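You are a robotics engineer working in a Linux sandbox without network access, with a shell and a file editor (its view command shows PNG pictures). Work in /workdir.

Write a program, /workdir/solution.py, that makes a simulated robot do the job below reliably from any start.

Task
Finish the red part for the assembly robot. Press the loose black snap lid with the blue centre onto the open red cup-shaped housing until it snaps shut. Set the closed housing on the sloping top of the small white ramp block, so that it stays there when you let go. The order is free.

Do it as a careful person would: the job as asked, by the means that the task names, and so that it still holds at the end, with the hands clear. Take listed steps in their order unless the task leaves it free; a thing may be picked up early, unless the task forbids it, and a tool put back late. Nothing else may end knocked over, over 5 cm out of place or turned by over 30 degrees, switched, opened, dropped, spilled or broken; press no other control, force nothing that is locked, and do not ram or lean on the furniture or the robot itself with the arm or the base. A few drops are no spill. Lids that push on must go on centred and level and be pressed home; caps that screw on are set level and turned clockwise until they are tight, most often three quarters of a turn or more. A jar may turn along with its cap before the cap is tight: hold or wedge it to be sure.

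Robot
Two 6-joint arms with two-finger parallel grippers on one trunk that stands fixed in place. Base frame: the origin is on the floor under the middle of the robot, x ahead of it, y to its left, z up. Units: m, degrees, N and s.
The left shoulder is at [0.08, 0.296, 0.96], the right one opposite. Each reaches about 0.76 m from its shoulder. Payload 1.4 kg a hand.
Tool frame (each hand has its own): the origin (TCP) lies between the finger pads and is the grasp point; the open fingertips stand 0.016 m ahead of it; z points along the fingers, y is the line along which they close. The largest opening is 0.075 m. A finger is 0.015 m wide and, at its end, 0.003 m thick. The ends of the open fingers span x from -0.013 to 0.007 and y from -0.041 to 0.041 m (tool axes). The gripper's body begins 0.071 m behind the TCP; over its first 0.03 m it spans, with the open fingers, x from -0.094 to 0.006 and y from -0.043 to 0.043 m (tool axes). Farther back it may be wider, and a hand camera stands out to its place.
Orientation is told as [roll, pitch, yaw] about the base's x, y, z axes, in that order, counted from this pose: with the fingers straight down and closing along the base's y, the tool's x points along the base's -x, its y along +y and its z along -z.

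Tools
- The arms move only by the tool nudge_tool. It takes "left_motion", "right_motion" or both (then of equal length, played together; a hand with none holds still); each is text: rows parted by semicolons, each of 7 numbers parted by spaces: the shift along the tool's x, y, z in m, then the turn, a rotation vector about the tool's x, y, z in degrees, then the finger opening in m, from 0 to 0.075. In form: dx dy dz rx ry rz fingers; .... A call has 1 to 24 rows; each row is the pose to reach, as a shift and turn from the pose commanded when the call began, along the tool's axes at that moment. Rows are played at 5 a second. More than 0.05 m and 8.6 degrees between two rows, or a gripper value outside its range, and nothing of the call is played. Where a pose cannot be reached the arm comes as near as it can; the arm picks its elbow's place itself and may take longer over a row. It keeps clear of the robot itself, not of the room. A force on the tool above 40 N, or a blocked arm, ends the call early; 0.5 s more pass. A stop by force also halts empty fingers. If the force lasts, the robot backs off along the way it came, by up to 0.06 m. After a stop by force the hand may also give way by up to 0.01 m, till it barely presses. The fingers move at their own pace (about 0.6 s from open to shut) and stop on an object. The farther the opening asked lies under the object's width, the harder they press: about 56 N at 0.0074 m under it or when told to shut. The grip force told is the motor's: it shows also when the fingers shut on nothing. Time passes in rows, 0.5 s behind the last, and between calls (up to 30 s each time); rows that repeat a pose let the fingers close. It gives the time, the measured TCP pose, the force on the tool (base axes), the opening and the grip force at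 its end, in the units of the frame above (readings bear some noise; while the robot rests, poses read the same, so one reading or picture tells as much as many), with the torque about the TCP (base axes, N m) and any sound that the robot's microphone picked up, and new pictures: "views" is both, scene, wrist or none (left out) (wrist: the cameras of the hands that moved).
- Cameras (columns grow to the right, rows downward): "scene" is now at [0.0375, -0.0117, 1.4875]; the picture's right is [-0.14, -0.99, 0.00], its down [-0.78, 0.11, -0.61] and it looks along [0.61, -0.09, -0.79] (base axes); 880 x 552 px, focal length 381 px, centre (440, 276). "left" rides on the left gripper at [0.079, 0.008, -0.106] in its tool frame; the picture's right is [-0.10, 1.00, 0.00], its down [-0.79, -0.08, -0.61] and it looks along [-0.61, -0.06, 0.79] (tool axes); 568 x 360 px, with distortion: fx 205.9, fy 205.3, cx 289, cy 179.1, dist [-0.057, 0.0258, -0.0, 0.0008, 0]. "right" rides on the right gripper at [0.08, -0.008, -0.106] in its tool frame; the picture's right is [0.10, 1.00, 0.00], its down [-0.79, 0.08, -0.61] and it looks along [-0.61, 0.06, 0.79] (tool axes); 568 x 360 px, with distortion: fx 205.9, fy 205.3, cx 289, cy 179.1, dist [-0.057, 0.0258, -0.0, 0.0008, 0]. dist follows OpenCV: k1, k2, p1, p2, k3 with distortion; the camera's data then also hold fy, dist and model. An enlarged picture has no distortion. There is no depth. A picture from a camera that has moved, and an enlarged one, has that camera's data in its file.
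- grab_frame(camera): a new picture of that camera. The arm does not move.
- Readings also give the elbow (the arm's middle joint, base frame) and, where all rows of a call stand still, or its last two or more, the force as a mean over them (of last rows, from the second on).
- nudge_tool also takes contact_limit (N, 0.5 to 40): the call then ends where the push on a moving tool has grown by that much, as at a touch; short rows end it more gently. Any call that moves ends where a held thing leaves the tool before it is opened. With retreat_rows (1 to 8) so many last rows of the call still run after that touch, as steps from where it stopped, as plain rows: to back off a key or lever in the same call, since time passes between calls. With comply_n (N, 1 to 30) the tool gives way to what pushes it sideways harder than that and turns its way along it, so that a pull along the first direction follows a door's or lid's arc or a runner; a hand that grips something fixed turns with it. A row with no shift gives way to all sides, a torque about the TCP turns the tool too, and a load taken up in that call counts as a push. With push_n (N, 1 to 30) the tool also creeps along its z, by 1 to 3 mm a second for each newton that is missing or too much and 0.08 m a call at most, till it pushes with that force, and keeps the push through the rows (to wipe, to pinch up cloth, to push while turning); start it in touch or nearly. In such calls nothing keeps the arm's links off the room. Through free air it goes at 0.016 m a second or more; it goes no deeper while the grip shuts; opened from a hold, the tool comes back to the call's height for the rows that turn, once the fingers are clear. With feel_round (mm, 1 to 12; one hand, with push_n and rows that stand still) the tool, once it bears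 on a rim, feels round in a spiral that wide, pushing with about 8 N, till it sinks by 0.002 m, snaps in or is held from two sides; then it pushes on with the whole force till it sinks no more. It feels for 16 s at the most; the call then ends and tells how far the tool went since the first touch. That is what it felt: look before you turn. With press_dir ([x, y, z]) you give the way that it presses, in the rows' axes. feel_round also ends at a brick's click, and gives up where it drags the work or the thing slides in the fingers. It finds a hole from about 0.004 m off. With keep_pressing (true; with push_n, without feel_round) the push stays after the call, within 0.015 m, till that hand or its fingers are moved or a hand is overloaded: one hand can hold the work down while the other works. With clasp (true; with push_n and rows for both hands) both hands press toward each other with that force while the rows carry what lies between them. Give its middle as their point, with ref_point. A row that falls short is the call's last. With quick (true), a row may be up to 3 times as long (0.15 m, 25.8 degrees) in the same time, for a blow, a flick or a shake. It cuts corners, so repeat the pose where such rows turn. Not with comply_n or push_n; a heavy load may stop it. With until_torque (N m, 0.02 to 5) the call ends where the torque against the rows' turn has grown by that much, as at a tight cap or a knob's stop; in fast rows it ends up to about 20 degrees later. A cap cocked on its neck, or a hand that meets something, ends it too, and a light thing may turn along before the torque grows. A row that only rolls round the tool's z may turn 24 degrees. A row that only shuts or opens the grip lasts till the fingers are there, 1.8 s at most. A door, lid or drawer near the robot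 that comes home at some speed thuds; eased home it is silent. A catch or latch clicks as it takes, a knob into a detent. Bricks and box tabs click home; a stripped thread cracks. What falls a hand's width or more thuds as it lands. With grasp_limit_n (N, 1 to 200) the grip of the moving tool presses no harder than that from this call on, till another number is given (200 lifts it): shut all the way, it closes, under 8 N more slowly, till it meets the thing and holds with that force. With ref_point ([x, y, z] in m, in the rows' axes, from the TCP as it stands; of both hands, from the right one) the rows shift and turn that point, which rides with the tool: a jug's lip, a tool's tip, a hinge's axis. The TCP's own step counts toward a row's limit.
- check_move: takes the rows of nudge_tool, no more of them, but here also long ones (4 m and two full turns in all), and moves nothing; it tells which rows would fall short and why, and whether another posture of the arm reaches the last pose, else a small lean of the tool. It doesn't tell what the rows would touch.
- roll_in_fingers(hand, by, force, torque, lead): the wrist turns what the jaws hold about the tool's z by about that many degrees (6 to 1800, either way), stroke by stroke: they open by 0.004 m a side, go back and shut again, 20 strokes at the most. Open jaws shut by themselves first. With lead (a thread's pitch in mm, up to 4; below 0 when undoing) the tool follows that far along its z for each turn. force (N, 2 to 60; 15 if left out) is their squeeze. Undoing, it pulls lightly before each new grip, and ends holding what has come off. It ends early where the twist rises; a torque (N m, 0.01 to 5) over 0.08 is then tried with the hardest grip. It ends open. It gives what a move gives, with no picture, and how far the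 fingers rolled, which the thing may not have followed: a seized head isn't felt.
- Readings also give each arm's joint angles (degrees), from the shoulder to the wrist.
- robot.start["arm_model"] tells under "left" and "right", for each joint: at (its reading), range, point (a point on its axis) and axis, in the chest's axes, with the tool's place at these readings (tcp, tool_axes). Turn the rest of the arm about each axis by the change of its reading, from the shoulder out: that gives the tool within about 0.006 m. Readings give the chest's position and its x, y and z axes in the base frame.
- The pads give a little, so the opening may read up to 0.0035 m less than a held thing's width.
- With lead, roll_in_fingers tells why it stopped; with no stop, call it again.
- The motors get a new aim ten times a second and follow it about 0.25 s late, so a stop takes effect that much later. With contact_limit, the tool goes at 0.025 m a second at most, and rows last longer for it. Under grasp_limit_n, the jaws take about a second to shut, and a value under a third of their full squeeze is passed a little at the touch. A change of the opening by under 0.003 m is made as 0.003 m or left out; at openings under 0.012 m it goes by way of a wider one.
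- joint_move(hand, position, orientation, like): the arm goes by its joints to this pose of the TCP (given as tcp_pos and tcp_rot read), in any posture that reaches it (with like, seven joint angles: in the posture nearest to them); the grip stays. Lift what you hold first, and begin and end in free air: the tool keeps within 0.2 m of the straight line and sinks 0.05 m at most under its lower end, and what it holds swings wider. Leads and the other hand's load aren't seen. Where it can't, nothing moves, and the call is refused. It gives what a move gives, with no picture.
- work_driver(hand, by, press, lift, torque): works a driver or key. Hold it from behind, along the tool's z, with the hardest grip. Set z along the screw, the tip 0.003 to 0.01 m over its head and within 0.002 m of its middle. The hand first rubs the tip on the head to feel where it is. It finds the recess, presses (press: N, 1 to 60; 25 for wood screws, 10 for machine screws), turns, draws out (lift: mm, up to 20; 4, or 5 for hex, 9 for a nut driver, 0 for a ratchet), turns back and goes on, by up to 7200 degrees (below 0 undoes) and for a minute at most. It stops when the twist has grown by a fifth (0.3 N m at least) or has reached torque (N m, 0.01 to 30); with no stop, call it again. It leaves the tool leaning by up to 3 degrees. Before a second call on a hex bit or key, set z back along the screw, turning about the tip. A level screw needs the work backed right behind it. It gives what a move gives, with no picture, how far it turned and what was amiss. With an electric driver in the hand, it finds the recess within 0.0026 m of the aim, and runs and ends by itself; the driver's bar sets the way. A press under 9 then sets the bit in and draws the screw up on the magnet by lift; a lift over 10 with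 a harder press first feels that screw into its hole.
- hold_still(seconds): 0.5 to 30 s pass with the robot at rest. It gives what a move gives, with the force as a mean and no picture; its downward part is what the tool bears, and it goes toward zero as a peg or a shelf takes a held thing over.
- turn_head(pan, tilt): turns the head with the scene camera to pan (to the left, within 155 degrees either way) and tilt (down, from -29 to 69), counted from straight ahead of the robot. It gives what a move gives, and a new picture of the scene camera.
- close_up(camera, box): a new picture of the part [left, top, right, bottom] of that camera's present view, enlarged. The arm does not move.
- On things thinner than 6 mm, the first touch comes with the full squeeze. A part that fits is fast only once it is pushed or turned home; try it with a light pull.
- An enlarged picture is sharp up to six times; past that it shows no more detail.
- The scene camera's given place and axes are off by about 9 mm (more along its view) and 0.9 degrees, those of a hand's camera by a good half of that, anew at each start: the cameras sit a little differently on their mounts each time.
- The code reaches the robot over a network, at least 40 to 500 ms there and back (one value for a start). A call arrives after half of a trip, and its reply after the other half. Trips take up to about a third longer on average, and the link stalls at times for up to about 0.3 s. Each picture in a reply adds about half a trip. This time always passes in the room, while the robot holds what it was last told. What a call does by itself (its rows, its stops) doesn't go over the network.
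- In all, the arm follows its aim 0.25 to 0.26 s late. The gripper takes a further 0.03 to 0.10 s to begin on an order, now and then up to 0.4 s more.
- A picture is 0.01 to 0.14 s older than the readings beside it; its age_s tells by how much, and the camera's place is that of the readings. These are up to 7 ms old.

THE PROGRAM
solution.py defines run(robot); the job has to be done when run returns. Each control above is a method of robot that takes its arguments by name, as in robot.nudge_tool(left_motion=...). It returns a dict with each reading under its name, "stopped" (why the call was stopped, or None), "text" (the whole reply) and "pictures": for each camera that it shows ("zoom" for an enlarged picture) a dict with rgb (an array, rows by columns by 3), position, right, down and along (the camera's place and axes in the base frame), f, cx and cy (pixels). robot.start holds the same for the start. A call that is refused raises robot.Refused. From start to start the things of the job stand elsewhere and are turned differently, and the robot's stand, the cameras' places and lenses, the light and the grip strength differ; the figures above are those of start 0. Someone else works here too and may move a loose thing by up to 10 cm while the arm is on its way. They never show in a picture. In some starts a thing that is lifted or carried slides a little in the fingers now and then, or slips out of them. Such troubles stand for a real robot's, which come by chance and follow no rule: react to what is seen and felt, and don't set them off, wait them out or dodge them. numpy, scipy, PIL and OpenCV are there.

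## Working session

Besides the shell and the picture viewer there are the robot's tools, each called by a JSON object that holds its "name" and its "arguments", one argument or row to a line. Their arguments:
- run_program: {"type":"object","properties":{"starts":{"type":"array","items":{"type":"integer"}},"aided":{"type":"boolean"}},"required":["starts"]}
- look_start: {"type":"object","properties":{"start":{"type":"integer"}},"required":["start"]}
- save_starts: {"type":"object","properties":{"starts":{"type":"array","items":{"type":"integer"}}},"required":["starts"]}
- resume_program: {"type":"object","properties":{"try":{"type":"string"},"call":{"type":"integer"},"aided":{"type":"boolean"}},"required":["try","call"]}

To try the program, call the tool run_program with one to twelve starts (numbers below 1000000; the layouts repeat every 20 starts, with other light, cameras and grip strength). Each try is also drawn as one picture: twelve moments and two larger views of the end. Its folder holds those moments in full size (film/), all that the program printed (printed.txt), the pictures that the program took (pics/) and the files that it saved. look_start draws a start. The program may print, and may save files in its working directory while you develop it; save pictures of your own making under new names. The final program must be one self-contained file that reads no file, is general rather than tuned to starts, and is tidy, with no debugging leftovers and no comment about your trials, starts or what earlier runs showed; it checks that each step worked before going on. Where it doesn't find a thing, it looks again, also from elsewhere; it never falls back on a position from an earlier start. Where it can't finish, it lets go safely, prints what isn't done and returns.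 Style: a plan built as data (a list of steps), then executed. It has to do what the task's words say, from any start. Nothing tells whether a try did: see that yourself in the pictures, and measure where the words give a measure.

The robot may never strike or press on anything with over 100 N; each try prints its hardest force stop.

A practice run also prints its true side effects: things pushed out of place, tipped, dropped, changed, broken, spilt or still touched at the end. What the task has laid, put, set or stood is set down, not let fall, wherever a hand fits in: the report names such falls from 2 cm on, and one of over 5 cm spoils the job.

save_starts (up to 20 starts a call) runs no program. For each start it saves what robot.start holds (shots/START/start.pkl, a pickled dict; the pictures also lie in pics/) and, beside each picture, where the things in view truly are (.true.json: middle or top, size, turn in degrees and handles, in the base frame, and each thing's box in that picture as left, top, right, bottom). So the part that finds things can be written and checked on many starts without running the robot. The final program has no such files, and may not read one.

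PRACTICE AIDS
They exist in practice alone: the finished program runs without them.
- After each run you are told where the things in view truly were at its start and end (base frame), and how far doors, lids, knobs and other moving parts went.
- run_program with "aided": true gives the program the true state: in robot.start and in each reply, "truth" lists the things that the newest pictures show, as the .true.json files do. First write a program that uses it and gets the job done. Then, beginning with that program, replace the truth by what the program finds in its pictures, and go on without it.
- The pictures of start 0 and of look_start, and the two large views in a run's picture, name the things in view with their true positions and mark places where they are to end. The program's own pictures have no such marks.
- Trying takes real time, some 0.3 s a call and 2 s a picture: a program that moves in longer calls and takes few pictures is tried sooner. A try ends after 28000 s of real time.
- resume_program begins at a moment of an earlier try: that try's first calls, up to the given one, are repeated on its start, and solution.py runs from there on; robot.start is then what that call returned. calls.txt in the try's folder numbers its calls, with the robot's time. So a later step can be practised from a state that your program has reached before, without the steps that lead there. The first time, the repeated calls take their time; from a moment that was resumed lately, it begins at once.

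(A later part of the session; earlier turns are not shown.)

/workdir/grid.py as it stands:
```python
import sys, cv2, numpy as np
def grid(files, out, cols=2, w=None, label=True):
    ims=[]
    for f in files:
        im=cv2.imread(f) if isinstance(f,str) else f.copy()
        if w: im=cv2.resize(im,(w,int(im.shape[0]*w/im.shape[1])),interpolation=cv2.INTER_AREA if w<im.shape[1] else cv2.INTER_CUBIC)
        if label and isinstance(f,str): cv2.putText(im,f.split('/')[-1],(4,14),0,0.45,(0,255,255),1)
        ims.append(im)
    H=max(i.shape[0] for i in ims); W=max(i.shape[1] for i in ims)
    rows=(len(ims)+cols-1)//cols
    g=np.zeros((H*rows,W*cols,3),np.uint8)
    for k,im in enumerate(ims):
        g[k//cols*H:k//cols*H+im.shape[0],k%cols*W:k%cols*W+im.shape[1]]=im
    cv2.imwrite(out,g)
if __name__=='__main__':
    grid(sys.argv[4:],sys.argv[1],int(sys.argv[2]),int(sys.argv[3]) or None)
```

{"name": "run_program", "arguments": {
  "starts": [135,115,140,157,148,159,141,142,146,151,152,158]
}}

```text
start 135: the program ran to its end; ended at 188 s after 136 calls; force stops 1, the hardest at 40 N; side effects: none; picture: runs/025_start135/film.png
truly, at the start (base frame, m): flanged housing middle [0.508, 0.031, 0.932], turned -104.0 degrees; steep ramp block middle [0.559, 0.201, 0.938], turned -14.0 degrees; bench scale tare button middle [0.594, -0.531, 0.939], slid to -0.0 (shut 0.0, open 0.002); card box middle [0.645, 0.438, 0.95], turned 21.0 degrees; snap lid middle [0.5, -0.081, 0.925], turned 0.0 degrees
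truly, at the end (base frame, m): flanged housing middle [0.568, 0.194, 0.951], turned -86.0 degrees; steep ramp block middle [0.56, 0.201, 0.938], turned -14.0 degrees; bench scale tare button middle [0.594, -0.531, 0.939], slid to -0.0 (shut 0.0, open 0.002); card box middle [0.645, 0.438, 0.95], turned 21.0 degrees; gauge probe middle [0.655, -0.625, 1.092], slid to -0.0 (shut 0.0, open 0.05); snap lid middle [0.573, 0.193, 0.964], turned 47.0 degrees; bench scale middle [0.68, -0.476, 0.929], turned -90.0 degrees
truly, parts that move: bench scale tare button slides from 0 (shut) to 2 (open) mm: -0 at the start, -0 to -0 on the way, -0 at the end; feed belt key slides from 0 (shut) to 3 (open) mm: -0 at the start, -0 to -0 on the way, -0 at the end; place key slides from 0 (shut) to 3 (open) mm: -0 at the start, -0 to -0 on the way, -0 at the end; gauge probe slides from 0 (shut) to 50 (open) mm: -0 at the start, -0 to -0 on the way, -0 at the end
A step failed: the right hand was stopped: stopped in row 2 (right hand): the force on the tool passed its limit at 40 N (the readings are from after the stop); the commanded pose is now the measured one.
Done: the lid is snapped shut and the closed housing stands on the ramp.

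start 115: the program ran to its end; ended at 177 s after 127 calls; force stops 0; side effects: none; picture: runs/025_start115/film.png
truly, at the start (base frame, m): flanged housing middle [0.508, 0.031, 0.932], turned -104.0 degrees; steep ramp block middle [0.559, 0.201, 0.938], turned -14.0 degrees; bench scale tare button middle [0.594, -0.531, 0.939], slid to -0.0 (shut 0.0, open 0.002); card box middle [0.645, 0.438, 0.95], turned 21.0 degrees; snap lid middle [0.5, -0.081, 0.925], turned 0.0 degrees
truly, at the end (base frame, m): flanged housing middle [0.568, 0.194, 0.951], turned -80.0 degrees; steep ramp block middle [0.559, 0.201, 0.938], turned -14.0 degrees; bench scale tare button middle [0.594, -0.531, 0.939], slid to -0.0 (shut 0.0, open 0.002); card box middle [0.645, 0.438, 0.95], turned 21.0 degrees; snap lid middle [0.573, 0.193, 0.964], turned 51.0 degrees; gauge probe middle [0.655, -0.625, 1.092], slid to -0.0 (shut 0.0, open 0.05); bench scale middle [0.68, -0.476, 0.929], turned -90.0 degrees
truly, parts that move: bench scale tare button slides from 0 (shut) to 2 (open) mm: -0 at the start, -0 to -0 on the way, -0 at the end; feed belt key slides from 0 (shut) to 3 (open) mm: -0 at the start, -0 to -0 on the way, -0 at the end; place key slides from 0 (shut) to 3 (open) mm: -0 at the start, -0 to -0 on the way, -0 at the end; gauge probe slides from 0 (shut) to 50 (open) mm: -0 at the start, -0 to -0 on the way, -0 at the end
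Done: the lid is snapped shut and the closed housing stands on the ramp.

start 140: the program ran to its end; ended at 199 s after 171 calls; force stops 0; side effects: none; picture: runs/025_start140/film.png
truly, at the start (base frame, m): flanged housing middle [0.514, -0.045, 0.932], turned 53.0 degrees; steep ramp block middle [0.576, 0.085, 0.938], turned 52.0 degrees; snap lid middle [0.55, -0.111, 0.925], turned 0.0 degrees; card box middle [0.695, 0.288, 0.95], turned 21.0 degrees; workpiece middle [0.715, -0.281, 0.936], turned 120.0 degrees; blue kit tray middle [0.715, -0.306, 0.926], turned 0.0 degrees
truly, at the end (base frame, m): flanged housing middle [0.582, 0.093, 0.951], turned 86.0 degrees; steep ramp block middle [0.576, 0.085, 0.938], turned 52.0 degrees; bench scale tare button middle [0.644, -0.561, 0.939], slid to -0.0 (shut 0.0, open 0.002); workpiece middle [0.549, 0.76, 0.933], turned 50.0 degrees; workpiece middle [0.523, 0.796, 0.933], turned 0.0 degrees
truly, parts that move: bench scale tare button slides from 0 (shut) to 2 (open) mm: -0 at the start, -0 to -0 on the way, -0 at the end
A step failed: the housing is not where it was.
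Done: the lid is snapped shut and the closed housing stands on the ramp.

start 157: the program ran to its end; ended at 330 s after 253 calls; force stops 0; side effects: none; picture: runs/025_start157/film.png
truly, at the start (base frame, m): flanged housing middle [0.502, -0.059, 0.932], turned 82.0 degrees; steep ramp block middle [0.52, 0.049, 0.938], turned 23.0 degrees; card box middle [0.645, 0.238, 0.95], turned 21.0 degrees; bench scale tare button middle [0.594, -0.585, 0.939], slid to -0.0 (shut 0.0, open 0.002); fixture board middle [0.669, 0.474, 0.923], turned 0.0 degrees; snap lid middle [0.5, -0.135, 0.925], turned 0.0 degrees
truly, at the end (base frame, m): flanged housing middle [0.53, 0.051, 0.951], turned 10.0 degrees; steep ramp block middle [0.52, 0.049, 0.938], turned 23.0 degrees; workpiece middle [0.499, 0.71, 0.933], turned 50.0 degrees; workpiece middle [0.473, 0.746, 0.933], turned 0.0 degrees; bench scale tare button middle [0.594, -0.585, 0.939], slid to -0.0 (shut 0.0, open 0.002); small plastic case middle [0.407, 0.568, 0.662], turned 0.0 degrees; fixture board middle [0.669, 0.474, 0.923], turned 0.0 degrees; blue kit tray middle [0.665, -0.33, 0.926], turned 0.0 degrees
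truly, parts that move: bench scale tare button slides from 0 (shut) to 2 (open) mm: -0 at the start, -0 to -0 on the way, -0 at the end
A step failed: the left hand cannot reach its goal.
A step failed: the fingers missed the closed housing.
A step failed: the fingers missed the closed housing.
A step failed: the fingers missed the closed housing.
Done: the lid is snapped shut and the closed housing stands on the ramp.

start 148: the program ran to its end; ended at 168 s after 136 calls; force stops 0; side effects: none; picture: runs/025_start148/film.png
truly, at the start (base frame, m): flanged housing middle [0.531, -0.01, 0.932], turned -26.0 degrees; steep ramp block middle [0.452, 0.053, 0.938], turned -6.0 degrees; card box middle [0.645, 0.338, 0.95], turned 21.0 degrees; snap lid middle [0.5, -0.183, 0.925], turned 0.0 degrees; blue kit tray middle [0.665, -0.378, 0.926], turned 0.0 degrees
truly, at the end (base frame, m): flanged housing middle [0.463, 0.048, 0.951], turned -7.0 degrees; steep ramp block middle [0.453, 0.053, 0.938], turned -5.0 degrees; bench scale tare button middle [0.594, -0.633, 0.939], slid to -0.0 (shut 0.0, open 0.002); card box middle [0.645, 0.338, 0.95], turned 21.0 degrees; blue kit tray middle [0.665, -0.378, 0.926], turned 0.0 degrees; workpiece middle [0.665, -0.353, 0.936], turned 120.0 degrees; workpiece middle [0.499, 0.81, 0.933], turned 50.0 degrees; fixture board middle [0.669, 0.574, 0.923], turned 0.0 degrees
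truly, parts that move: bench scale tare button slides from 0 (shut) to 2 (open) mm: -0 at the start, -0 to -0 on the way, -0 at the end; feed belt key slides from 0 (shut) to 3 (open) mm: -0 at the start, -0 to -0 on the way, -0 at the end; place key slides from 0 (shut) to 3 (open) mm: -0 at the start, -0 to -0 on the way, -0 at the end
Done: the lid is snapped shut and the closed housing stands on the ramp.

start 159: the program ran to its end; ended at 110 s after 90 calls; force stops 0; side effects: none; picture: runs/025_start159/film.png
truly, at the start (base frame, m): flanged housing middle [0.456, -0.086, 0.932], turned -138.0 degrees; steep ramp block middle [0.495, 0.101, 0.938], turned -64.0 degrees; card box middle [0.645, 0.338, 0.95], turned 21.0 degrees; snap lid middle [0.5, -0.187, 0.925], turned 0.0 degrees; bench scale tare button middle [0.594, -0.637, 0.939], slid to -0.0 (shut 0.0, open 0.002)
truly, at the end (base frame, m): flanged housing middle [0.498, 0.091, 0.951], turned -126.0 degrees; steep ramp block middle [0.495, 0.101, 0.938], turned -64.0 degrees; bench scale tare button middle [0.594, -0.637, 0.939], slid to -0.0 (shut 0.0, open 0.002); card box middle [0.645, 0.338, 0.95], turned 21.0 degrees; blue kit tray middle [0.665, -0.382, 0.926], turned 0.0 degrees; workpiece middle [0.499, 0.81, 0.933], turned 50.0 degrees; workpiece middle [0.665, -0.357, 0.936], turned 120.0 degrees
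truly, parts that move: bench scale tare button slides from 0 (shut) to 2 (open) mm: -0 at the start, -0 to -0 on the way, -0 at the end; feed belt key slides from 0 (shut) to 3 (open) mm: -0 at the start, -0 to -0 on the way, -0 at the end; place key slides from 0 (shut) to 3 (open) mm: -0 at the start, -0 to -0 on the way, -0 at the end
Done: the lid is snapped shut and the closed housing stands on the ramp.

start 141: the program ran to its end; ended at 186 s after 151 calls; force stops 0; side effects: none; picture: runs/025_start141/film.png
truly, at the start (base frame, m): flanged housing middle [0.479, 0.077, 0.932], turned 113.0 degrees; steep ramp block middle [0.48, 0.168, 0.938], turned -149.0 degrees; card box middle [0.645, 0.288, 0.95], turned 21.0 degrees; bench scale tare button middle [0.594, -0.537, 0.939], slid to -0.0 (shut 0.0, open 0.002); fixture board middle [0.669, 0.524, 0.923], turned 0.0 degrees; snap lid middle [0.5, -0.087, 0.925], turned 0.0 degrees
truly, at the end (base frame, m): flanged housing middle [0.49, 0.235, 0.951], turned 128.0 degrees; steep ramp block middle [0.501, 0.237, 0.938], turned -138.0 degrees; snap lid middle [0.486, 0.231, 0.964], turned 49.0 degrees; bench scale tare button middle [0.594, -0.537, 0.939], slid to -0.0 (shut 0.0, open 0.002); workpiece middle [0.499, 0.76, 0.933], turned 50.0 degrees; card box middle [0.645, 0.288, 0.95], turned 21.0 degrees; fixture board middle [0.669, 0.524, 0.923], turned 0.0 degrees; small plastic case middle [0.407, 0.618, 0.662], turned 0.0 degrees; bench scale middle [0.68, -0.482, 0.929], turned -90.0 degrees
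truly, parts that move: bench scale tare button slides from 0 (shut) to 2 (open) mm: -0 at the start, -0 to -0 on the way, -0 at the end
A step failed: the ramp has been moved.
Done: the lid is snapped shut and the closed housing stands on the ramp.

start 142: the program ran to its end; ended at 162 s after 152 calls; force stops 0; side effects: none; picture: runs/025_start142/film.png
truly, at the start (base frame, m): flanged housing middle [0.555, 0.004, 0.932], turned -167.0 degrees; steep ramp block middle [0.478, 0.235, 0.938], turned -104.0 degrees; card box middle [0.645, 0.338, 0.95], turned 21.0 degrees; bench scale tare button middle [0.594, -0.514, 0.939], slid to -0.0 (shut 0.0, open 0.002); snap lid middle [0.5, -0.064, 0.925], turned 0.0 degrees
truly, at the end (base frame, m): flanged housing middle [0.468, 0.228, 0.951], turned -158.0 degrees; steep ramp block middle [0.478, 0.235, 0.938], turned -104.0 degrees; snap lid middle [0.466, 0.223, 0.964], turned 35.0 degrees; bench scale tare button middle [0.594, -0.514, 0.939], slid to -0.0 (shut 0.0, open 0.002); card box middle [0.645, 0.338, 0.95], turned 21.0 degrees; workpiece middle [0.499, 0.81, 0.933], turned 50.0 degrees; bench scale middle [0.68, -0.459, 0.929], turned -90.0 degrees; fixture board middle [0.669, 0.574, 0.923], turned 0.0 degrees; small plastic case middle [0.407, 0.668, 0.662], turned 0.0 degrees
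truly, parts that move: bench scale tare button slides from 0 (shut) to 2 (open) mm: -0 at the start, -0 to -0 on the way, -0 at the end; feed belt key slides from 0 (shut) to 3 (open) mm: -0 at the start, -0 to -0 on the way, -0 at the end
Done: the lid is snapped shut and the closed housing stands on the ramp.

start 146: the program ran to its end; ended at 162 s after 149 calls; force stops 0; side effects: none; picture: runs/025_start146/film.png
truly, at the start (base frame, m): flanged housing middle [0.487, 0.049, 0.932], turned 87.0 degrees; steep ramp block middle [0.47, 0.128, 0.938], turned -97.0 degrees; snap lid middle [0.55, -0.082, 0.925], turned 0.0 degrees; card box middle [0.695, 0.288, 0.95], turned 21.0 degrees; workpiece middle [0.715, -0.252, 0.936], turned 120.0 degrees; blue kit tray middle [0.715, -0.277, 0.926], turned 0.0 degrees; bench scale tare button middle [0.644, -0.532, 0.939], slid to -0.0 (shut 0.0, open 0.002)
truly, at the end (base frame, m): flanged housing middle [0.462, 0.12, 0.951], turned 81.0 degrees; steep ramp block middle [0.47, 0.128, 0.938], turned -97.0 degrees; bench scale tare button middle [0.644, -0.532, 0.939], slid to -0.0 (shut 0.0, open 0.002); snap lid middle [0.461, 0.114, 0.964], turned 24.0 degrees; workpiece middle [0.549, 0.76, 0.933], turned 50.0 degrees
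truly, parts that move: bench scale tare button slides from 0 (shut) to 2 (open) mm: -0 at the start, -0 to -0 on the way, -0 at the end
Done: the lid is snapped shut and the closed housing stands on the ramp.

start 151: the program ran to its end; ended at 214 s after 182 calls; force stops 0; side effects: none; picture: runs/025_start151/film.png
truly, at the start (base frame, m): flanged housing middle [0.476, 0.08, 0.932], turned 39.0 degrees; steep ramp block middle [0.515, 0.195, 0.938], turned 92.0 degrees; card box middle [0.645, 0.238, 0.95], turned 21.0 degrees; bench scale tare button middle [0.594, -0.579, 0.939], slid to -0.0 (shut 0.0, open 0.002); fixture board middle [0.669, 0.474, 0.923], turned 0.0 degrees; snap lid middle [0.5, -0.129, 0.925], turned 0.0 degrees
truly, at the end (base frame, m): flanged housing middle [0.515, 0.204, 0.951], turned 51.0 degrees; steep ramp block middle [0.514, 0.195, 0.938], turned 93.0 degrees; workpiece middle [0.499, 0.71, 0.933], turned 50.0 degrees; workpiece middle [0.473, 0.746, 0.933], turned 0.0 degrees; bench scale tare button middle [0.594, -0.579, 0.939], slid to -0.0 (shut 0.0, open 0.002); snap lid middle [0.514, 0.21, 0.964], turned 51.0 degrees; small plastic case middle [0.407, 0.568, 0.662], turned 0.0 degrees; fixture board middle [0.669, 0.474, 0.923], turned 0.0 degrees; blue kit tray middle [0.665, -0.324, 0.926], turned 0.0 degrees; bench scale middle [0.68, -0.524, 0.929], turned -90.0 degrees
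truly, parts that move: bench scale tare button slides from 0 (shut) to 2 (open) mm: -0 at the start, -0 to -0 on the way, -0 at the end
Done: the lid is snapped shut and the closed housing stands on the ramp.

start 152: the program ran to its end; ended at 240 s after 204 calls; force stops 0; side effects: none; picture: runs/025_start152/film.png
truly, at the start (base frame, m): flanged housing middle [0.539, 0.066, 0.932], turned -66.0 degrees; steep ramp block middle [0.429, 0.203, 0.938], turned -93.0 degrees; card box middle [0.645, 0.288, 0.95], turned 21.0 degrees; fixture board middle [0.669, 0.524, 0.923], turned 0.0 degrees
truly, at the end (base frame, m): flanged housing middle [0.423, 0.194, 0.951], turned -68.0 degrees; steep ramp block middle [0.429, 0.203, 0.938], turned -93.0 degrees; snap lid middle [0.422, 0.188, 0.964], turned 38.0 degrees; bench scale tare button middle [0.594, -0.553, 0.939], slid to -0.0 (shut 0.0, open 0.002); workpiece middle [0.499, 0.76, 0.933], turned 50.0 degrees; workpiece middle [0.473, 0.796, 0.933], turned 0.0 degrees; small plastic case middle [0.407, 0.618, 0.662], turned 0.0 degrees; fixture board middle [0.669, 0.524, 0.923], turned 0.0 degrees; card box middle [0.645, 0.288, 0.95], turned 21.0 degrees; bench scale middle [0.68, -0.498, 0.929], turned -90.0 degrees
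truly, parts that move: bench scale tare button slides from 0 (shut) to 2 (open) mm: -0 at the start, -0 to -0 on the way, -0 at the end
A step failed: the housing is not where it was.
Done: the lid is snapped shut and the closed housing stands on the ramp.

start 158: the program ran to its end; ended at 183 s after 166 calls; force stops 0; side effects: none; picture: runs/025_start158/film.png
truly, at the start (base frame, m): flanged housing middle [0.56, 0.097, 0.932], turned -35.0 degrees; steep ramp block middle [0.432, 0.126, 0.938], turned -175.0 degrees; card box middle [0.645, 0.338, 0.95], turned 21.0 degrees; bench scale tare button middle [0.594, -0.515, 0.939], slid to -0.0 (shut 0.0, open 0.002); snap lid middle [0.5, -0.065, 0.925], turned 0.0 degrees
truly, at the end (base frame, m): flanged housing middle [0.423, 0.129, 0.951], turned -41.0 degrees; steep ramp block middle [0.433, 0.126, 0.938], turned -175.0 degrees; bench scale tare button middle [0.594, -0.515, 0.939], slid to -0.0 (shut 0.0, open 0.002); snap lid middle [0.417, 0.129, 0.964], turned 37.0 degrees; card box middle [0.645, 0.338, 0.95], turned 21.0 degrees; bench scale middle [0.68, -0.46, 0.929], turned -90.0 degrees; workpiece middle [0.499, 0.81, 0.933], turned 50.0 degrees; fixture board middle [0.669, 0.574, 0.923], turned 0.0 degrees
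truly, parts that move: bench scale tare button slides from 0 (shut) to 2 (open) mm: -0 at the start, -0 to -0 on the way, -0 at the end
Done: the lid is snapped shut and the closed housing stands on the ramp.
```

```bash
cd /workdir; grep -n -B14 -A12 "TROUBLE" runs/025_start135/log.txt | cut -c1-220
```

```text
125-   r t103.1 at [385.8  -5.9 958.8] q [42.1 24.4 80.4 51.2 90.2  0.3] lag [-0.1   6.12  3.7   2.4  -0.52  0.04] F [-4.1, -2.9, 17.6] w 0.0384 50.3 
126-   r t104.3 at [386.1  -6.1 958.5] q [42.2 24.4 80.4 51.2 90.5  0.2] lag [-0.2   6.72  4.15  2.57 -0.81  0.14] F [-2.9, -1.3, 21.4] w 0.0384 50.0 
127-   r t105.6 at [386.6  -6.6 957.8] q [42.1 24.7 80.1 51.5 90.5  0.2] lag [-0.1   7.02  4.89  2.43 -0.82  0.14] F [-4.1, -3.6, 21.4] w 0.0384 50.4 
128-   r t106.8 at [385.8  -6.8 954.1] q [42.2 24.9 80.5 51.2 90.6  0.2] lag [-0.2   7.42  4.93  2.89 -0.91  0.13] F [-3.0, -2.3, 22.8] w 0.0384 49.8 
129-   r t108.0 at [385.7  -7.6 951.7] q [42.1 25.1 80.7 51.2 90.6  0.2] lag [-0.1   7.82  5.17  3.05 -0.91  0.13] F [-3.4, -2.2, 24.6] w 0.0384 50.1 
130-   r t111.0 at [384.5  -6.8 961.1] q [42.1 24.1 80.2 51.7 90.   0.3] lag [-0.1   1.02 -0.04  0.52 -0.37  0.09] F [-5.7, -5.2, -1.9] w 0.0384 50.1 
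131-PUSH 26.0 False
132-   pic 43 lid top [ 0.3864 -0.0051  0.9403] lean [-0.6 -0.2] share 0.88
133-   pic 44 housing [ 0.386  -0.0053  0.9158] lean [ 0.1 -0.1] share 1.0
134-SIGHT housing rtz [ 0.43 -0.13  2.38] ang 0.7 tip in part [-1.  -0.7  4.1] g 26.7 skew [ 0.6 -2.4 -0.3]
135-   r t113.2 at [384.5  -6.8 960.2] q [42.1 24.4 79.9 52.1 90.1  0.2] lag [-0.1   3.13  2.05  0.81 -0.46  0.19] F [0.3, 0.1, 9.8] w 0.0384 50.0 
136-   r t114.8 at [384.4  -6.9 959.2] q [42.1 24.6 79.9 52.1 90.1  0.2] lag [-0.1   4.73  3.39  1.31 -0.47  0.19] F [-0.7, -1.4, 15.1] w 0.0384 50.3 
137-   r t116.0 at [384.6  -7.1 958.9] q [42.1 24.6 79.9 52.1 90.1  0.2] lag [-0.1   5.34  3.83  1.48 -0.47  0.19] F [-0.8, -0.2, 18.1] w 0.0384 49.9 
138-   r t117.2 at [384.3  -6.8 958.8] q [42.2 24.6 80.  52.  90.2  0.2] lag [-0.2   5.94  4.17  1.74 -0.57  0.19] F [-2.9, -2.2, 18.6] w 0.0384 50.8 
139:TROUBLE the right hand was stopped: stopped in row 2 (right hand): the force on the tool passed its limit at 40 N (the readings are from after the stop); the commanded pose is now the measured one
140-   r t119.7 at [385.6  -5.6 959.3] q [42.1 24.3 80.4 51.1 90.1  0.2] lag [0. 0. 0. 0. 0. 0.] F [-0.56, -0.62, 0.17] w 0.0384 50.1 {'stops so far': '1, the hardest at 40 N'}
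141-   r t121.3 at [385.7  -5.9 959.2] q [42.1 24.3 80.4 51.1 90.1  0.2] lag [0. 0. 0. 0. 0. 0.] F [-0.12, 0.49, 0.33] w 0.0563 0.1 {'stops so far': '1, the hardest at 40 N'}
142-   r t123.3 at [ 385.5   -6.  1007.6] q [42.1 25.9 66.9 63.7 90.1  0.2] lag [ 0.    0.42 -0.8   0.33  0.    0.  ] F [-1.9, -2.8, -2.4] w 0.0563 0.0 {'stops so far': '1, the hardest at 40 N'}
143-      miss r,t,z [-0.2  0.1 -4. ]
144-   r t128.0 at [ 245.2 -456.  1039.4] q [-40.6  -0.8  91.1  83.9  89.3  -0.1] lag [ 0.01  0.42  0.15 -0.2  -0.12 -0.35] F [-3.4, 2.9, -4.0] w 0.075 0.1 {'stops so far': '1, the hardest at 40 N'}
145-      miss r,t,z [-5.6 -0.5  3.7]
146-   r t129.0 at [ 252.6 -461.9 1035.1] q [-40.4   1.7  89.6  83.6  89.5  -0.1] lag [ 0.15 -0.46  0.59 -0.74 -0.2   0.  ] F [-4.2, 2.2, -3.1] w 0.075 0.0 {'stops so far': '1, the hardest at 40 N'}
147-      miss r,t,z [ 3.9 -0.3 -0.6]
148-   pic 45 ramp [0.5589 0.1962 0.9225] lean [-0.3  0.1] share 0.82
149-   pic 46 ramp [ 0.6196 -0.2532  0.9116] lean [0.2 1.6] share 0.34
150-   pic 47 closed housing [ 0.3771 -0.0049  0.9277] lean [ 0.  -0.1] share 0.99
151-PLAN [('l', 'closed housing', 'ramp')]
```

```bash
cd /workdir; n=$(grep -n "TROUBLE" runs/025_start157/log.txt | head -1 | cut -d: -f1); sed -n "$((n-22)),$((n+62))p" runs/025_start157/log.txt | cut -c1-200
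```

```text
   pic 58 closed housing [ 0.495  -0.0438  0.9241] lean [-0.2  0. ] share 0.92
STEP set_on_ramp left closed housing ramp
AIM ramp lean 7.6
   l t144.0 at [493.2 -39.8 978.6] q [38.1 44.  47.9 53.5 89.8 -1. ] lag [ 0.1  -0.63  0.24 -0.35  0.1   0.2 ] F [7.6, -6.2, 2.0] w 0.0376 51.5 
      miss r,t,z [-0.8  0.2 -0.7]
   pic 59 closed housing [ 0.495  -0.0437  0.9505] lean [-2.6 -2.9] share 0.94
   l t146.6 at [508.9  71.5 999.3] q [21.  39.5 50.1 62.8 72.2  1.5] lag [-0.14 -0.56  0.29  0.01 -0.36  0.28] F [-2.2, 0.5, -2.0] w 0.0376 51.1 
      miss r,t,z [-2.5 -0.   0.4]
   pic 60 closed housing [0.5048 0.0623 0.9727] lean [-13.8  10.2] share 0.95
   pic 61 ramp [0.5107 0.0606 0.9225] lean [0.4 1.4] share 0.77
   pic 62 ramp [0.5126 0.0603 0.9225] lean [0.2 0. ] share 0.83
AIM ramp lean 7.6
   l t150.4 at [516.3  63.9 995.6] q [21.3 43.5 44.3 65.  71.4  1.7] lag [ 0.15  0.56  0.23  0.   -0.1   0.29] F [-10.7, 4.2, -5.4] w 0.0376 51.7 
      miss r,t,z [0.7 0.1 2.4]
   pic 63 closed housing [0.5126 0.0542 0.969 ] lean [-14.8   9.7] share 0.95
   pic 64 ramp [0.5125 0.0585 0.9231] lean [-0.1  0. ] share 0.78
SIGHT ramp rtz [ 1.05  1.46 19.65] ang 3.8 tip in part [ 2.3  0.5 12.1] g 34.2 skew [ 0.2 -4.6  0.4]
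   l t156.8 at [517.   62.6 985.6] q [21.5 50.9 32.2 73.5 71.4  0.4] lag [ 0.16  0.56 -0.05  0.26  0.   -0.04] F [-1.4, 0.5, -0.3] w 0.0376 51.8 
      miss r,t,z [ 0.4  0.6 -0.3]
   pic 65 closed housing [0.5116 0.0539 0.959 ] lean [-12.8  12.9] share 0.95
   pic 66 ramp [0.5146 0.0591 0.9264] lean [2.2 1.2] share 0.69
SIGHT ramp rtz [-2.41  0.06  6.43] ang 2.4 tip in part [ 2.3  0.4 12.1] g 34.1 skew [ 1.7 -6.6  0.3]
TROUBLE the left hand cannot reach its goal
   l t158.8 at [517.   63.3 982.9] q [21.4 50.5 33.5 72.8 71.3  0.4] lag [ 0.1  0.4 -1.3  0.7  0.1  0. ] F [-1.6, 0.1, -1.9] w 0.0376 52.0 
AIM free spot lean 0.0
   l t164.6 at [516.6  63.7 995.4] q [21.2 44.2 43.1 65.8 70.7  0.4] lag [-0.11 -1.2   0.58 -0.32 -0.07  0.  ] F [8.3, -3.3, 3.6] w 0.0376 51.3 
      miss r,t,z [ 0.5  0.2 -2.3]
   pic 67 closed housing [0.5132 0.0531 0.9692] lean [-16.7   8.8] share 0.95
   l t171.8 at [ 381.3  221.9 1003.8] q [ 14.4  -4.2 105.2  50.   91.7   1.1] lag [ 0.25 -0.3   0.44  0.54  0.85  0.27] F [4.5, -2.9, 1.8] w 0.0376 52.4 
      miss r,t,z [2.8 0.4 3.8]
   pic 68 closed housing [0.3835 0.2193 0.9755] lean [-0.9 -1.2] share 0.95
   l t173.6 at [379.8 222.1 996.7] q [ 14.5  -2.9 105.1  50.6  91.9   1.1] lag [-0.1   0.05  0.1  -0.6  -0.2   0.  ] F [2.8, -0.7, 2.1] w 0.0376 51.3 
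   l t174.7 at [379.5 221.8 992.8] q [ 14.6  -2.2 105.2  50.7  92.1   1.1] lag [-0.1   0.66 -0.1  -0.1  -0.2   0.  ] F [1.3, -0.9, 1.0] w 0.0376 51.3 
   l t175.8 at [379. 222. 988.] q [ 14.7  -1.6 105.4  50.8  92.1   1.1] lag [-0.1   0.76 -0.2  -0.1   0.    0.  ] F [0.5, 0.0, 1.7] w 0.0376 51.1 
   l t177.0 at [378.9 221.6 983.2] q [ 14.7  -0.8 105.4  50.8  92.2   1.1] lag [ 0.    0.56  0.    0.   -0.1   0.  ] F [-1.2, -0.2, 0.7] w 0.0376 52.0 
   l t178.1 at [378.4 221.3 977.7] q [ 15.    0.1 105.5  50.9  92.4   1.2] lag [-0.3   0.46 -0.1  -0.1  -0.2  -0.1 ] F [-4.6, 2.1, -2.6] w 0.0376 51.7 
   l t179.2 at [377.8 220.5 974.5] q [ 15.2   0.7 105.6  51.   92.5   1.2] lag [-0.2   0.76 -0.1  -0.1  -0.1   0.  ] F [-0.2, -0.1, 1.6] w 0.0376 51.8 
   l t180.2 at [376.7 220.3 970.3] q [ 15.3   1.2 105.8  51.   92.5   1.2] lag [-0.1   0.86 -0.2   0.    0.    0.  ] F [-0.6, 1.3, -0.4] w 0.0376 51.5 
   l t181.2 at [375.9 220.1 965.3] q [ 15.3   2.1 105.8  51.1  92.6   1. ] lag [ 0.    0.52  0.   -0.1  -0.1   0.2 ] F [-0.1, 0.7, 0.8] w 0.0376 51.2 
   l t182.3 at [375.8 220.7 961.3] q [ 15.3   2.8 105.9  51.2  92.6   1.1] lag [ 0.    0.66 -0.1  -0.1   0.   -0.1 ] F [1.0, -0.6, 1.1] w 0.0376 51.0 
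   l t183.4 at [374.6 220.6 958.3] q [ 15.4   3.2 106.1  51.2  92.8   1.1] lag [-0.1   0.96 -0.2   0.   -0.2   0.  ] F [1.2, -0.2, 1.9] w 0.0376 52.3 
   l t184.6 at [375.1 220.3 958.2] q [ 15.5   3.4 105.8  51.3  92.9   1.1] lag [-0.1   1.33  0.3  -0.1  -0.1   0.  ] F [-2.5, 0.8, 2.7] w 0.0376 51.3 
   l t185.5 at [375.7 220.  958.2] q [ 15.6   3.5 105.8  51.3  93.    1.2] lag [-0.1   1.79  0.    0.   -0.1  -0.1 ] F [-3.1, 1.6, 2.6] w 0.0376 51.4 
   l t186.4 at [378.4 219.4 957.7] q [ 15.6   4.  105.4  51.1  93.    1.1] lag [0.   1.85 0.4  0.2  0.   0.1 ] F [-3.8, 1.5, 3.4] w 0.0376 51.5 
   pic 69 closed housing [0.3762 0.2185 0.9293] lean [2.7 7.5] share 0.93
   l t188.2 at [378.5 219.9 958.2] q [ 15.4   3.8 105.5  50.9  93.    1.1] lag [ 0.2  0.2 -0.1  0.2  0.   0. ] F [6.0, -2.1, 1.2] w 0.0376 51.1 
   l t189.6 at [377.4 219.8 957.8] q [ 15.6   3.9 105.5  51.2  93.    1. ] lag [ 0.   0.1 -0.1 -0.1  0.   0.1] F [0.63, 0.06, -0.01] w 0.0556 0.0 
   l t191.2 at [357.5 223.9 996.3] q [ 15.8  -0.9 101.6  59.7  93.    1.2] lag [ 0.13 -0.02 -0.66 -0.06  0.    0.3 ] F [-0.3, -0.1, -1.8] w 0.0556 0.1 
      miss r,t,z [-2.7 -0.4  2.6]
   pic 70 closed housing [0.3858 0.2148 0.9269] lean [-1.2 -2.6] share 1.0
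   l t192.5 at [ 357.5  223.6 1011.4] q [15.9 -0.5 97.8 63.2 93.1  1.1] lag [-0.1   0.68 -0.58  0.4  -0.1   0.1 ] F [-3.7, 2.1, -3.0] w 0.0556 0.1 
      miss r,t,z [ 0.1 -0.3 -0.3]
   l t195.1 at [ 251.4  459.4 1033.9] q [-39.2   2.3  89.4  84.6  91.3   1.8] lag [-0.27  0.23 -0.48  0.4  -0.14 -0.17] F [0.2, -1.0, 0.0] w 0.0746 0.0 
      miss r,t,z [ 1.4 -0.9 -1.8]
   pic 71 ramp [0.5213 0.0414 0.9277] lean [-1.   0.2] share 0.81
   pic 72 ramp [ 0.6557 -0.342   0.9203] lean [ 0.2 -0.1] share 0.21
   pic 73 closed housing [0.3917 0.2    0.9275] lean [-1.1 -0.1] share 1.0
PLAN [('l', 'closed housing', 'ramp')]
STEP pick left closed housing ramp
   l t204.6 at [ 390.4  203.5 1018.2] q [ 17.2  -8.1 108.4  42.7  92.1   0.8] lag [-0.12 -0.06  0.79 -0.61 -0.16  0.08] F [-1.6, 1.3, 0.3] w 0.0746 0.1 
      miss r,t,z [-0.8 -0.8  5.3]
   pic 74 closed housing [0.3822 0.2172 0.9164] lean [-0.1  0. ] share 0.98
   pic 75 closed housing [0.3823 0.2175 0.9164] lean [-0.  0.] share 0.98
   l t207.5 at [379.9 216.4 972.7] q [ 15.3   0.6 106.3  49.5  91.7   1.5] lag [-0.57  0.26 -0.95  0.73 -0.55  0.09] F [-5.9, 0.1, -2.4] w 0.0556 0.1 
      miss r,t,z [-0.3 -1.7 -4.4]
   pic 76 closed housing [0.383  0.2172 0.9241] lean [-0.1 -0.3] share 1.0
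   l t209.2 at [379.9 219.2 955.3] q [ 14.7   0.1 110.9  44.6  91.3   1.2] lag [-0.14 -0.53  0.01 -0.13 -0.26 -0.2 ] F [5.3, -3.0, 2.4] w 0.0556 0.0 
      miss r,t,z [-1.5  1.2 -1.4]
   pic 77 closed housing [0.3823 0.2175 0.9229] lean [0.1 0.1] share 1.0
GRIPMISS [ 0.7 -1.3 -3.8]
   l t210.7 at [379.7 217.6 948.3] q [ 15.    1.4 111.   44.4  91.5   1.2] lag [ 0.03  0.26 -0.1  -0.48 -0.2   0.  ] F [-0.8, 1.1, 0.8] w 0.0556 0.1 
   pic 78 closed housing [0.3822 0.2157 0.9238] lean [0.1 0. ] share 0.98
GRIPMISS [ 1.  -1.6  4.2]
   l t212.2 at [379.5 216.4 953.7] q [ 15.2   0.3 111.1  44.3  91.3   1.1] lag [ 0.17 -0.43 -0.1  -0.61  0.2   0.1 ] F [0.1, 1.3, -2.7] w 0.0556 0.1 
   pic 79 closed housing [0.3819 0.2159 0.9232] lean [-0.1  0. ] share 1.0
GRIPMISS [ 0.7  0.  -1.9]
   l t214.1 at [379.9 216.5 954.5] q [ 15.2   0.1 111.1  44.2  91.4   1.1] lag [ 0.17 -0.41 -0.1  -0.51  0.1   0.1 ] F [2.18, 0.06, -0.06] w 0.0 33.6 
TROUBLE the fingers missed the closed housing
   l t215.2 at [ 378.2  218.  1013.6] q [15.  -0.8 98.7 57.1 91.4  1. ] lag [ 0.2  -0.11 -0.93  0.49  0.    0.1 ] F [-1.5, 0.6, -3.1] w 0.0 34.0 
      miss r,t,z [-2.  1.  2.]
   l t217.8 at [ 254.4  458.6 1035.3] q [-38.9   2.6  88.8  84.7  90.9   2.1] lag [-0.62 -0.17  0.1   0.08  0.09 -0.46] F [-1.3, -1.5, -0.9] w 0.0745 0.0 
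      miss r,t,z [ 3.2 -3.5 -0.4]
   pic 80 ramp [0.5215 0.0414 0.9274] lean [-1.   0.2] share 0.82
   pic 81 ramp [ 0.6556 -0.3306  0.9215] lean [0.4 1. ] share 0.19
   pic 82 closed housing [0.4805 0.1574 0.9279] lean [-1.1 -0.1] share 0.98
```

```bash
cd /workdir; n=$(grep -n "TROUBLE" runs/025_start157/log.txt | head -1 | cut -d: -f1); sed -n "$((n+62)),\$p" runs/025_start157/log.txt | grep -v "miss r" | cut -c1-170 | head -75; R=runs/025_start157; python3 grid.py view/a.png 3 560 $R/dbg_066.jpg $R/dbg_069.jpg $R/dbg_070.jpg $R/dbg_077.jpg $R/dbg_079.jpg $R/dbg_082.jpg
```

```text
   pic 82 closed housing [0.4805 0.1574 0.9279] lean [-1.1 -0.1] share 0.98
PLAN [('l', 'closed housing', 'ramp')]
STEP pick left closed housing ramp
   l t227.1 at [ 479.   159.9 1011. ] q [19.1 14.2 86.  44.  92.   1.1] lag [-0.29  0.98 -0.98 -0.71 -0.42 -0.26] F [-4.7, 2.7, -1.7] w 0.0745 0.2 
   pic 83 closed housing [0.4705 0.173  0.918 ] lean [-0.1 -0.1] share 0.98
   pic 84 closed housing [0.4703 0.1732 0.918 ] lean [0. 0.] share 0.99
   l t230.1 at [468.4 172.9 977.2] q [17.6 18.5 85.2 48.9 91.2  0.9] lag [-0.21  0.63 -0.77  0.68 -0.09  0.2 ] F [-2.0, 0.7, 0.4] w 0.0565 0.1 
   pic 85 closed housing [0.4706 0.174  0.9224] lean [-0.1  0. ] share 1.0
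   l t231.8 at [466.5 175.8 953.7] q [17.4 18.4 90.5 43.9 91.3  0.8] lag [-0.25  0.1   0.3  -0.45 -0.1   0.1 ] F [2.8, -1.8, 1.6] w 0.0565 0.0 
   pic 86 closed housing [0.4709 0.174  0.9222] lean [ 0.1 -0. ] share 0.99
GRIPMISS [ 1.9 -1.2 -3. ]
   l t233.0 at [469.8 173.1 954. ] q [17.6 18.6 90.5 43.  91.4  0.8] lag [-0.2   1.12  0.   -0.07 -0.1   0.  ] F [-0.6, 0.8, 1.7] w 0.0565 0.1 
   pic 87 closed housing [0.4702 0.1725 0.922 ] lean [0. 0.] share 0.99
GRIPMISS [-2.3  0.1 -3.6]
   l t234.3 at [466.3 174.6 947. ] q [17.6 19.4 90.4 44.  91.4  0.8] lag [ 0.    0.73  0.1  -0.13  0.    0.  ] F [-1.9, 0.6, 0.3] w 0.0565 0.0 
   pic 88 closed housing [0.4705 0.1727 0.9228] lean [-0.1 -0.1] share 0.99
GRIPMISS [ 2.  -1.2  4.3]
   l t235.9 at [467.2 174.  953.8] q [17.7 18.5 90.5 43.7 91.5  0.8] lag [-0.1  -0.43 -0.1  -0.55 -0.1   0.  ] F [2.5, -1.7, -1.1] w 0.0565 0.1 
   pic 89 closed housing [0.4702 0.1723 0.9225] lean [-0.  -0.1] share 0.99
GRIPMISS [ 0.5 -1.  -2.8]
   l t238.2 at [469.  173.9 956.5] q [17.7 18.1 90.6 43.1 91.7  0.8] lag [-0.1  -0.22 -0.2   0.05 -0.3   0.  ] F [3.12, -0.56, -0.01] w 0.0 37.4 
TROUBLE the fingers missed the closed housing
   l t239.5 at [ 469.1  174.6 1011.6] q [17.6 18.7 77.2 56.2 91.7  0.5] lag [ 0.1   0.49 -0.05 -0.1   0.    0.3 ] F [-4.6, 1.6, -2.9] w 0.0 37.4 
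   l t242.4 at [ 247.6  457.3 1034.9] q [-39.6   0.4  91.   83.7  91.    1.6] lag [-0.    0.07 -0.53  0.9  -0.01  0.13] F [-4.0, -4.3, -3.9] w 0.075 0.1 
   pic 90 ramp [0.5219 0.0414 0.927 ] lean [-1.1  0.2] share 0.79
   pic 91 ramp [ 0.6385 -0.3771  0.8966] lean [ 1.  -0.4] share 0.23
   pic 92 closed housing [0.5355 0.1451 0.9279] lean [-1.1 -0.1] share 0.98
PLAN [('l', 'closed housing', 'ramp')]
STEP pick left closed housing ramp
   l t255.9 at [ 542.5  148.8 1010.9] q [17.9 41.9 41.6 68.8 91.5  0.5] lag [ 0.17  0.48 -0.75  0.19  0.03  0.25] F [-2.8, 1.6, -1.3] w 0.075 0.0 
   pic 93 tips [ 17.6  -1.9 -18.3] [14.5 -3.6  7.5] share 0
   pic 94 closed housing [0.526  0.1583 0.9245] lean [-0.   0.2] share 0.98
   pic 95 closed housing [0.5263 0.1584 0.9244] lean [ 0. -0.] share 0.97
   l t261.1 at [522.4 157.6 983.5] q [17.4 36.9 55.4 63.5 91.1  1.2] lag [-0.27 -0.6   0.08 -0.34 -0.02  0.37] F [6.4, -1.8, 1.9] w 0.056 0.0 
   pic 96 closed housing [0.5261 0.1604 0.9253] lean [ 0.  -0.1] share 1.0
   l t263.2 at [523.5 162.  955.6] q [16.9 35.7 63.8 56.4 91.1  0.7] lag [-0.12 -1.03  0.48 -0.65  0.   -0.12] F [-2.2, -0.4, -0.3] w 0.056 0.1 
   pic 97 closed housing [0.526 0.16  0.925] lean [-0.1  0. ] share 1.0
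GRIPMISS [ 0.9 -1.5 -2. ]
   l t265.3 at [522.7 162.7 955.7] q [16.9 35.5 64.2 56.2 91.1  0.6] lag [-0.13 -0.72  0.11 -0.33  0.   -0.12] F [0.49, -0.81, -0.68] w 0.0 35.4 
TROUBLE the fingers missed the closed housing
   l t269.1 at [ 523.   161.2 1012.2] q [17.  39.9 43.6 72.6 91.1  0.6] lag [-0.1   0.19  0.79 -0.53  0.    0.  ] F [-5.7, 1.7, -3.2] w 0.0 35.1 
   l t275.9 at [ 245.7  456.9 1033.4] q [-40.1   0.2  91.6  83.6  90.7   1.6] lag [ 0.36  0.33 -1.16  1.06  0.4  -0.  ] F [0.0, -0.8, -2.0] w 0.0747 0.1 
   pic 98 ramp [0.5215 0.0414 0.9274] lean [-1.   0.2] share 0.82
   pic 99 ramp [ 0.643  -0.3339  0.9319] lean [ 0.8 -0. ] share 0.21
   pic 100 closed housing [0.5795 0.135  0.928 ] lean [-1.1 -0.1] share 0.99
PLAN [('l', 'closed housing', 'ramp')]
STEP pick left closed housing ramp
   l t288.8 at [ 583.6  138.4 1014.4] q [17.4 42.9 42.5 57.7 91.3  0.9] lag [ 0.19  0.5   0.15 -0.44  0.04 -0.15] F [-7.0, 3.7, -2.8] w 0.0747 0.0 
   pic 101 tips [  8.4  -1.5 -18.8] [ 0.2 -0.   0.1] share 0
   pic 102 closed housing [0.5695 0.1463 0.9196] lean [0.  0.1] share 1.0
   pic 103 closed housing [0.5696 0.1463 0.9196] lean [-0. -0.] share 1.0
   l t292.8 at [565.5 147.  977.3] q [17.2 40.7 52.8 55.  91.4  0.8] lag [-0.36 -0.48 -0.59  0.43 -0.1   0.1 ] F [7.1, -1.9, 1.6] w 0.0557 0.1 
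   pic 104 closed housing [0.57   0.1497 0.922 ] lean [-0.  -0.2] share 1.0
   l t294.7 at [566.6 150.4 954.2] q [16.6 45.9 47.7 59.3 90.6  0.6] lag [-0.29  0.19  0.67 -0.79  0.23  0.2 ] F [-7.5, 1.4, -3.3] w 0.0557 0.0 
   pic 105 closed housing [0.5706 0.1487 0.9243] lean [-0.   0.2] share 0.97
GRIPMISS [ 1.7 -0.9 -1.4]
   l t296.6 at [567.4 151.  953.3] q [16.5 45.8 48.2 58.7 90.6  0.6] lag [-0.12  0.59 -0.44  0.4   0.    0.2 ] F [-0.07, -0.48, 0.85] w 0.0368 52.4 
   pic 106 closed housing [0.5702 0.1482 0.9241] lean [-0.2  0.1] share 0.93
STEP set_on_ramp left closed housing ramp
AIM ramp lean 11.4
   l t299.3 at [565.7 151.1 969. ] q [16.5 46.8 42.7 63.4 90.6  0.6] lag [ 0.    1.14 -1.01  0.33  0.    0.  ] F [-6.6, 1.2, -2.9] w 0.0368 51.8 
   pic 107 closed housing [0.5683 0.1484 0.9398] lean [-0.1  0.3] share 0.93
   l t302.0 at [ 509.6   59.1 1000.7] q [22.3 41.7 46.2 64.4 72.2  2.2] lag [ 0.07 -1.44  1.11 -1.   -0.57  0.39] F [7.8, -1.9, 0.8] w 0.0368 52.3 
   pic 108 closed housing [0.5081 0.0481 0.9735] lean [-15.6   7.4] share 0.94
   pic 109 ramp [0.511  0.0594 0.9233] lean [-0.2  0.8] share 0.82
   pic 110 ramp [0.512  0.0597 0.9233] lean [0.  0.1] share 0.85
AIM ramp lean 11.5
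   l t304.6 at [ 511.8   64.9 1000.8] q [21.4 40.3 48.9 62.3 71.6  2.5] lag [-0.23 -0.64  0.92 -0.37 -0.25  0.26] F [3.9, -1.9, 1.7] w 0.0368 52.3 
   pic 111 closed housing [0.5111 0.0535 0.9735] lean [-16.4   6.1] share 0.93
   pic 112 ramp [0.513  0.0618 0.9221] lean [-0.1  0.1] share 0.8
SIGHT ramp rtz [ 0.88 -3.5  23.79] ang 4.1 tip in part [-0.4  2.  12.8] g 31.0 skew [ 0.6 -4.1  1.3]
   l t308.6 at [515.3  67.4 990.6] q [21.  47.4 37.7 70.6 71.1  0.6] lag [-0.14  0.39  0.98 -0.52 -0.06 -0.1 ] F [-9.9, 1.8, -4.4] w 0.0368 52.0 
   l t310.1 at [515.3  66.8 988.7] q [21.  46.5 39.8 69.  71.1  0.8] lag [ 0.   -0.35  0.02  0.29  0.    0.28] F [8.0, -2.2, 2.1] w 0.0368 51.9 
   pic 113 closed housing [0.5129 0.0562 0.9613] lean [-14.7   9.4] share 0.95
   pic 114 ramp [0.5139 0.0604 0.925 ] lean [ 0.3 -0. ] share 0.81
```

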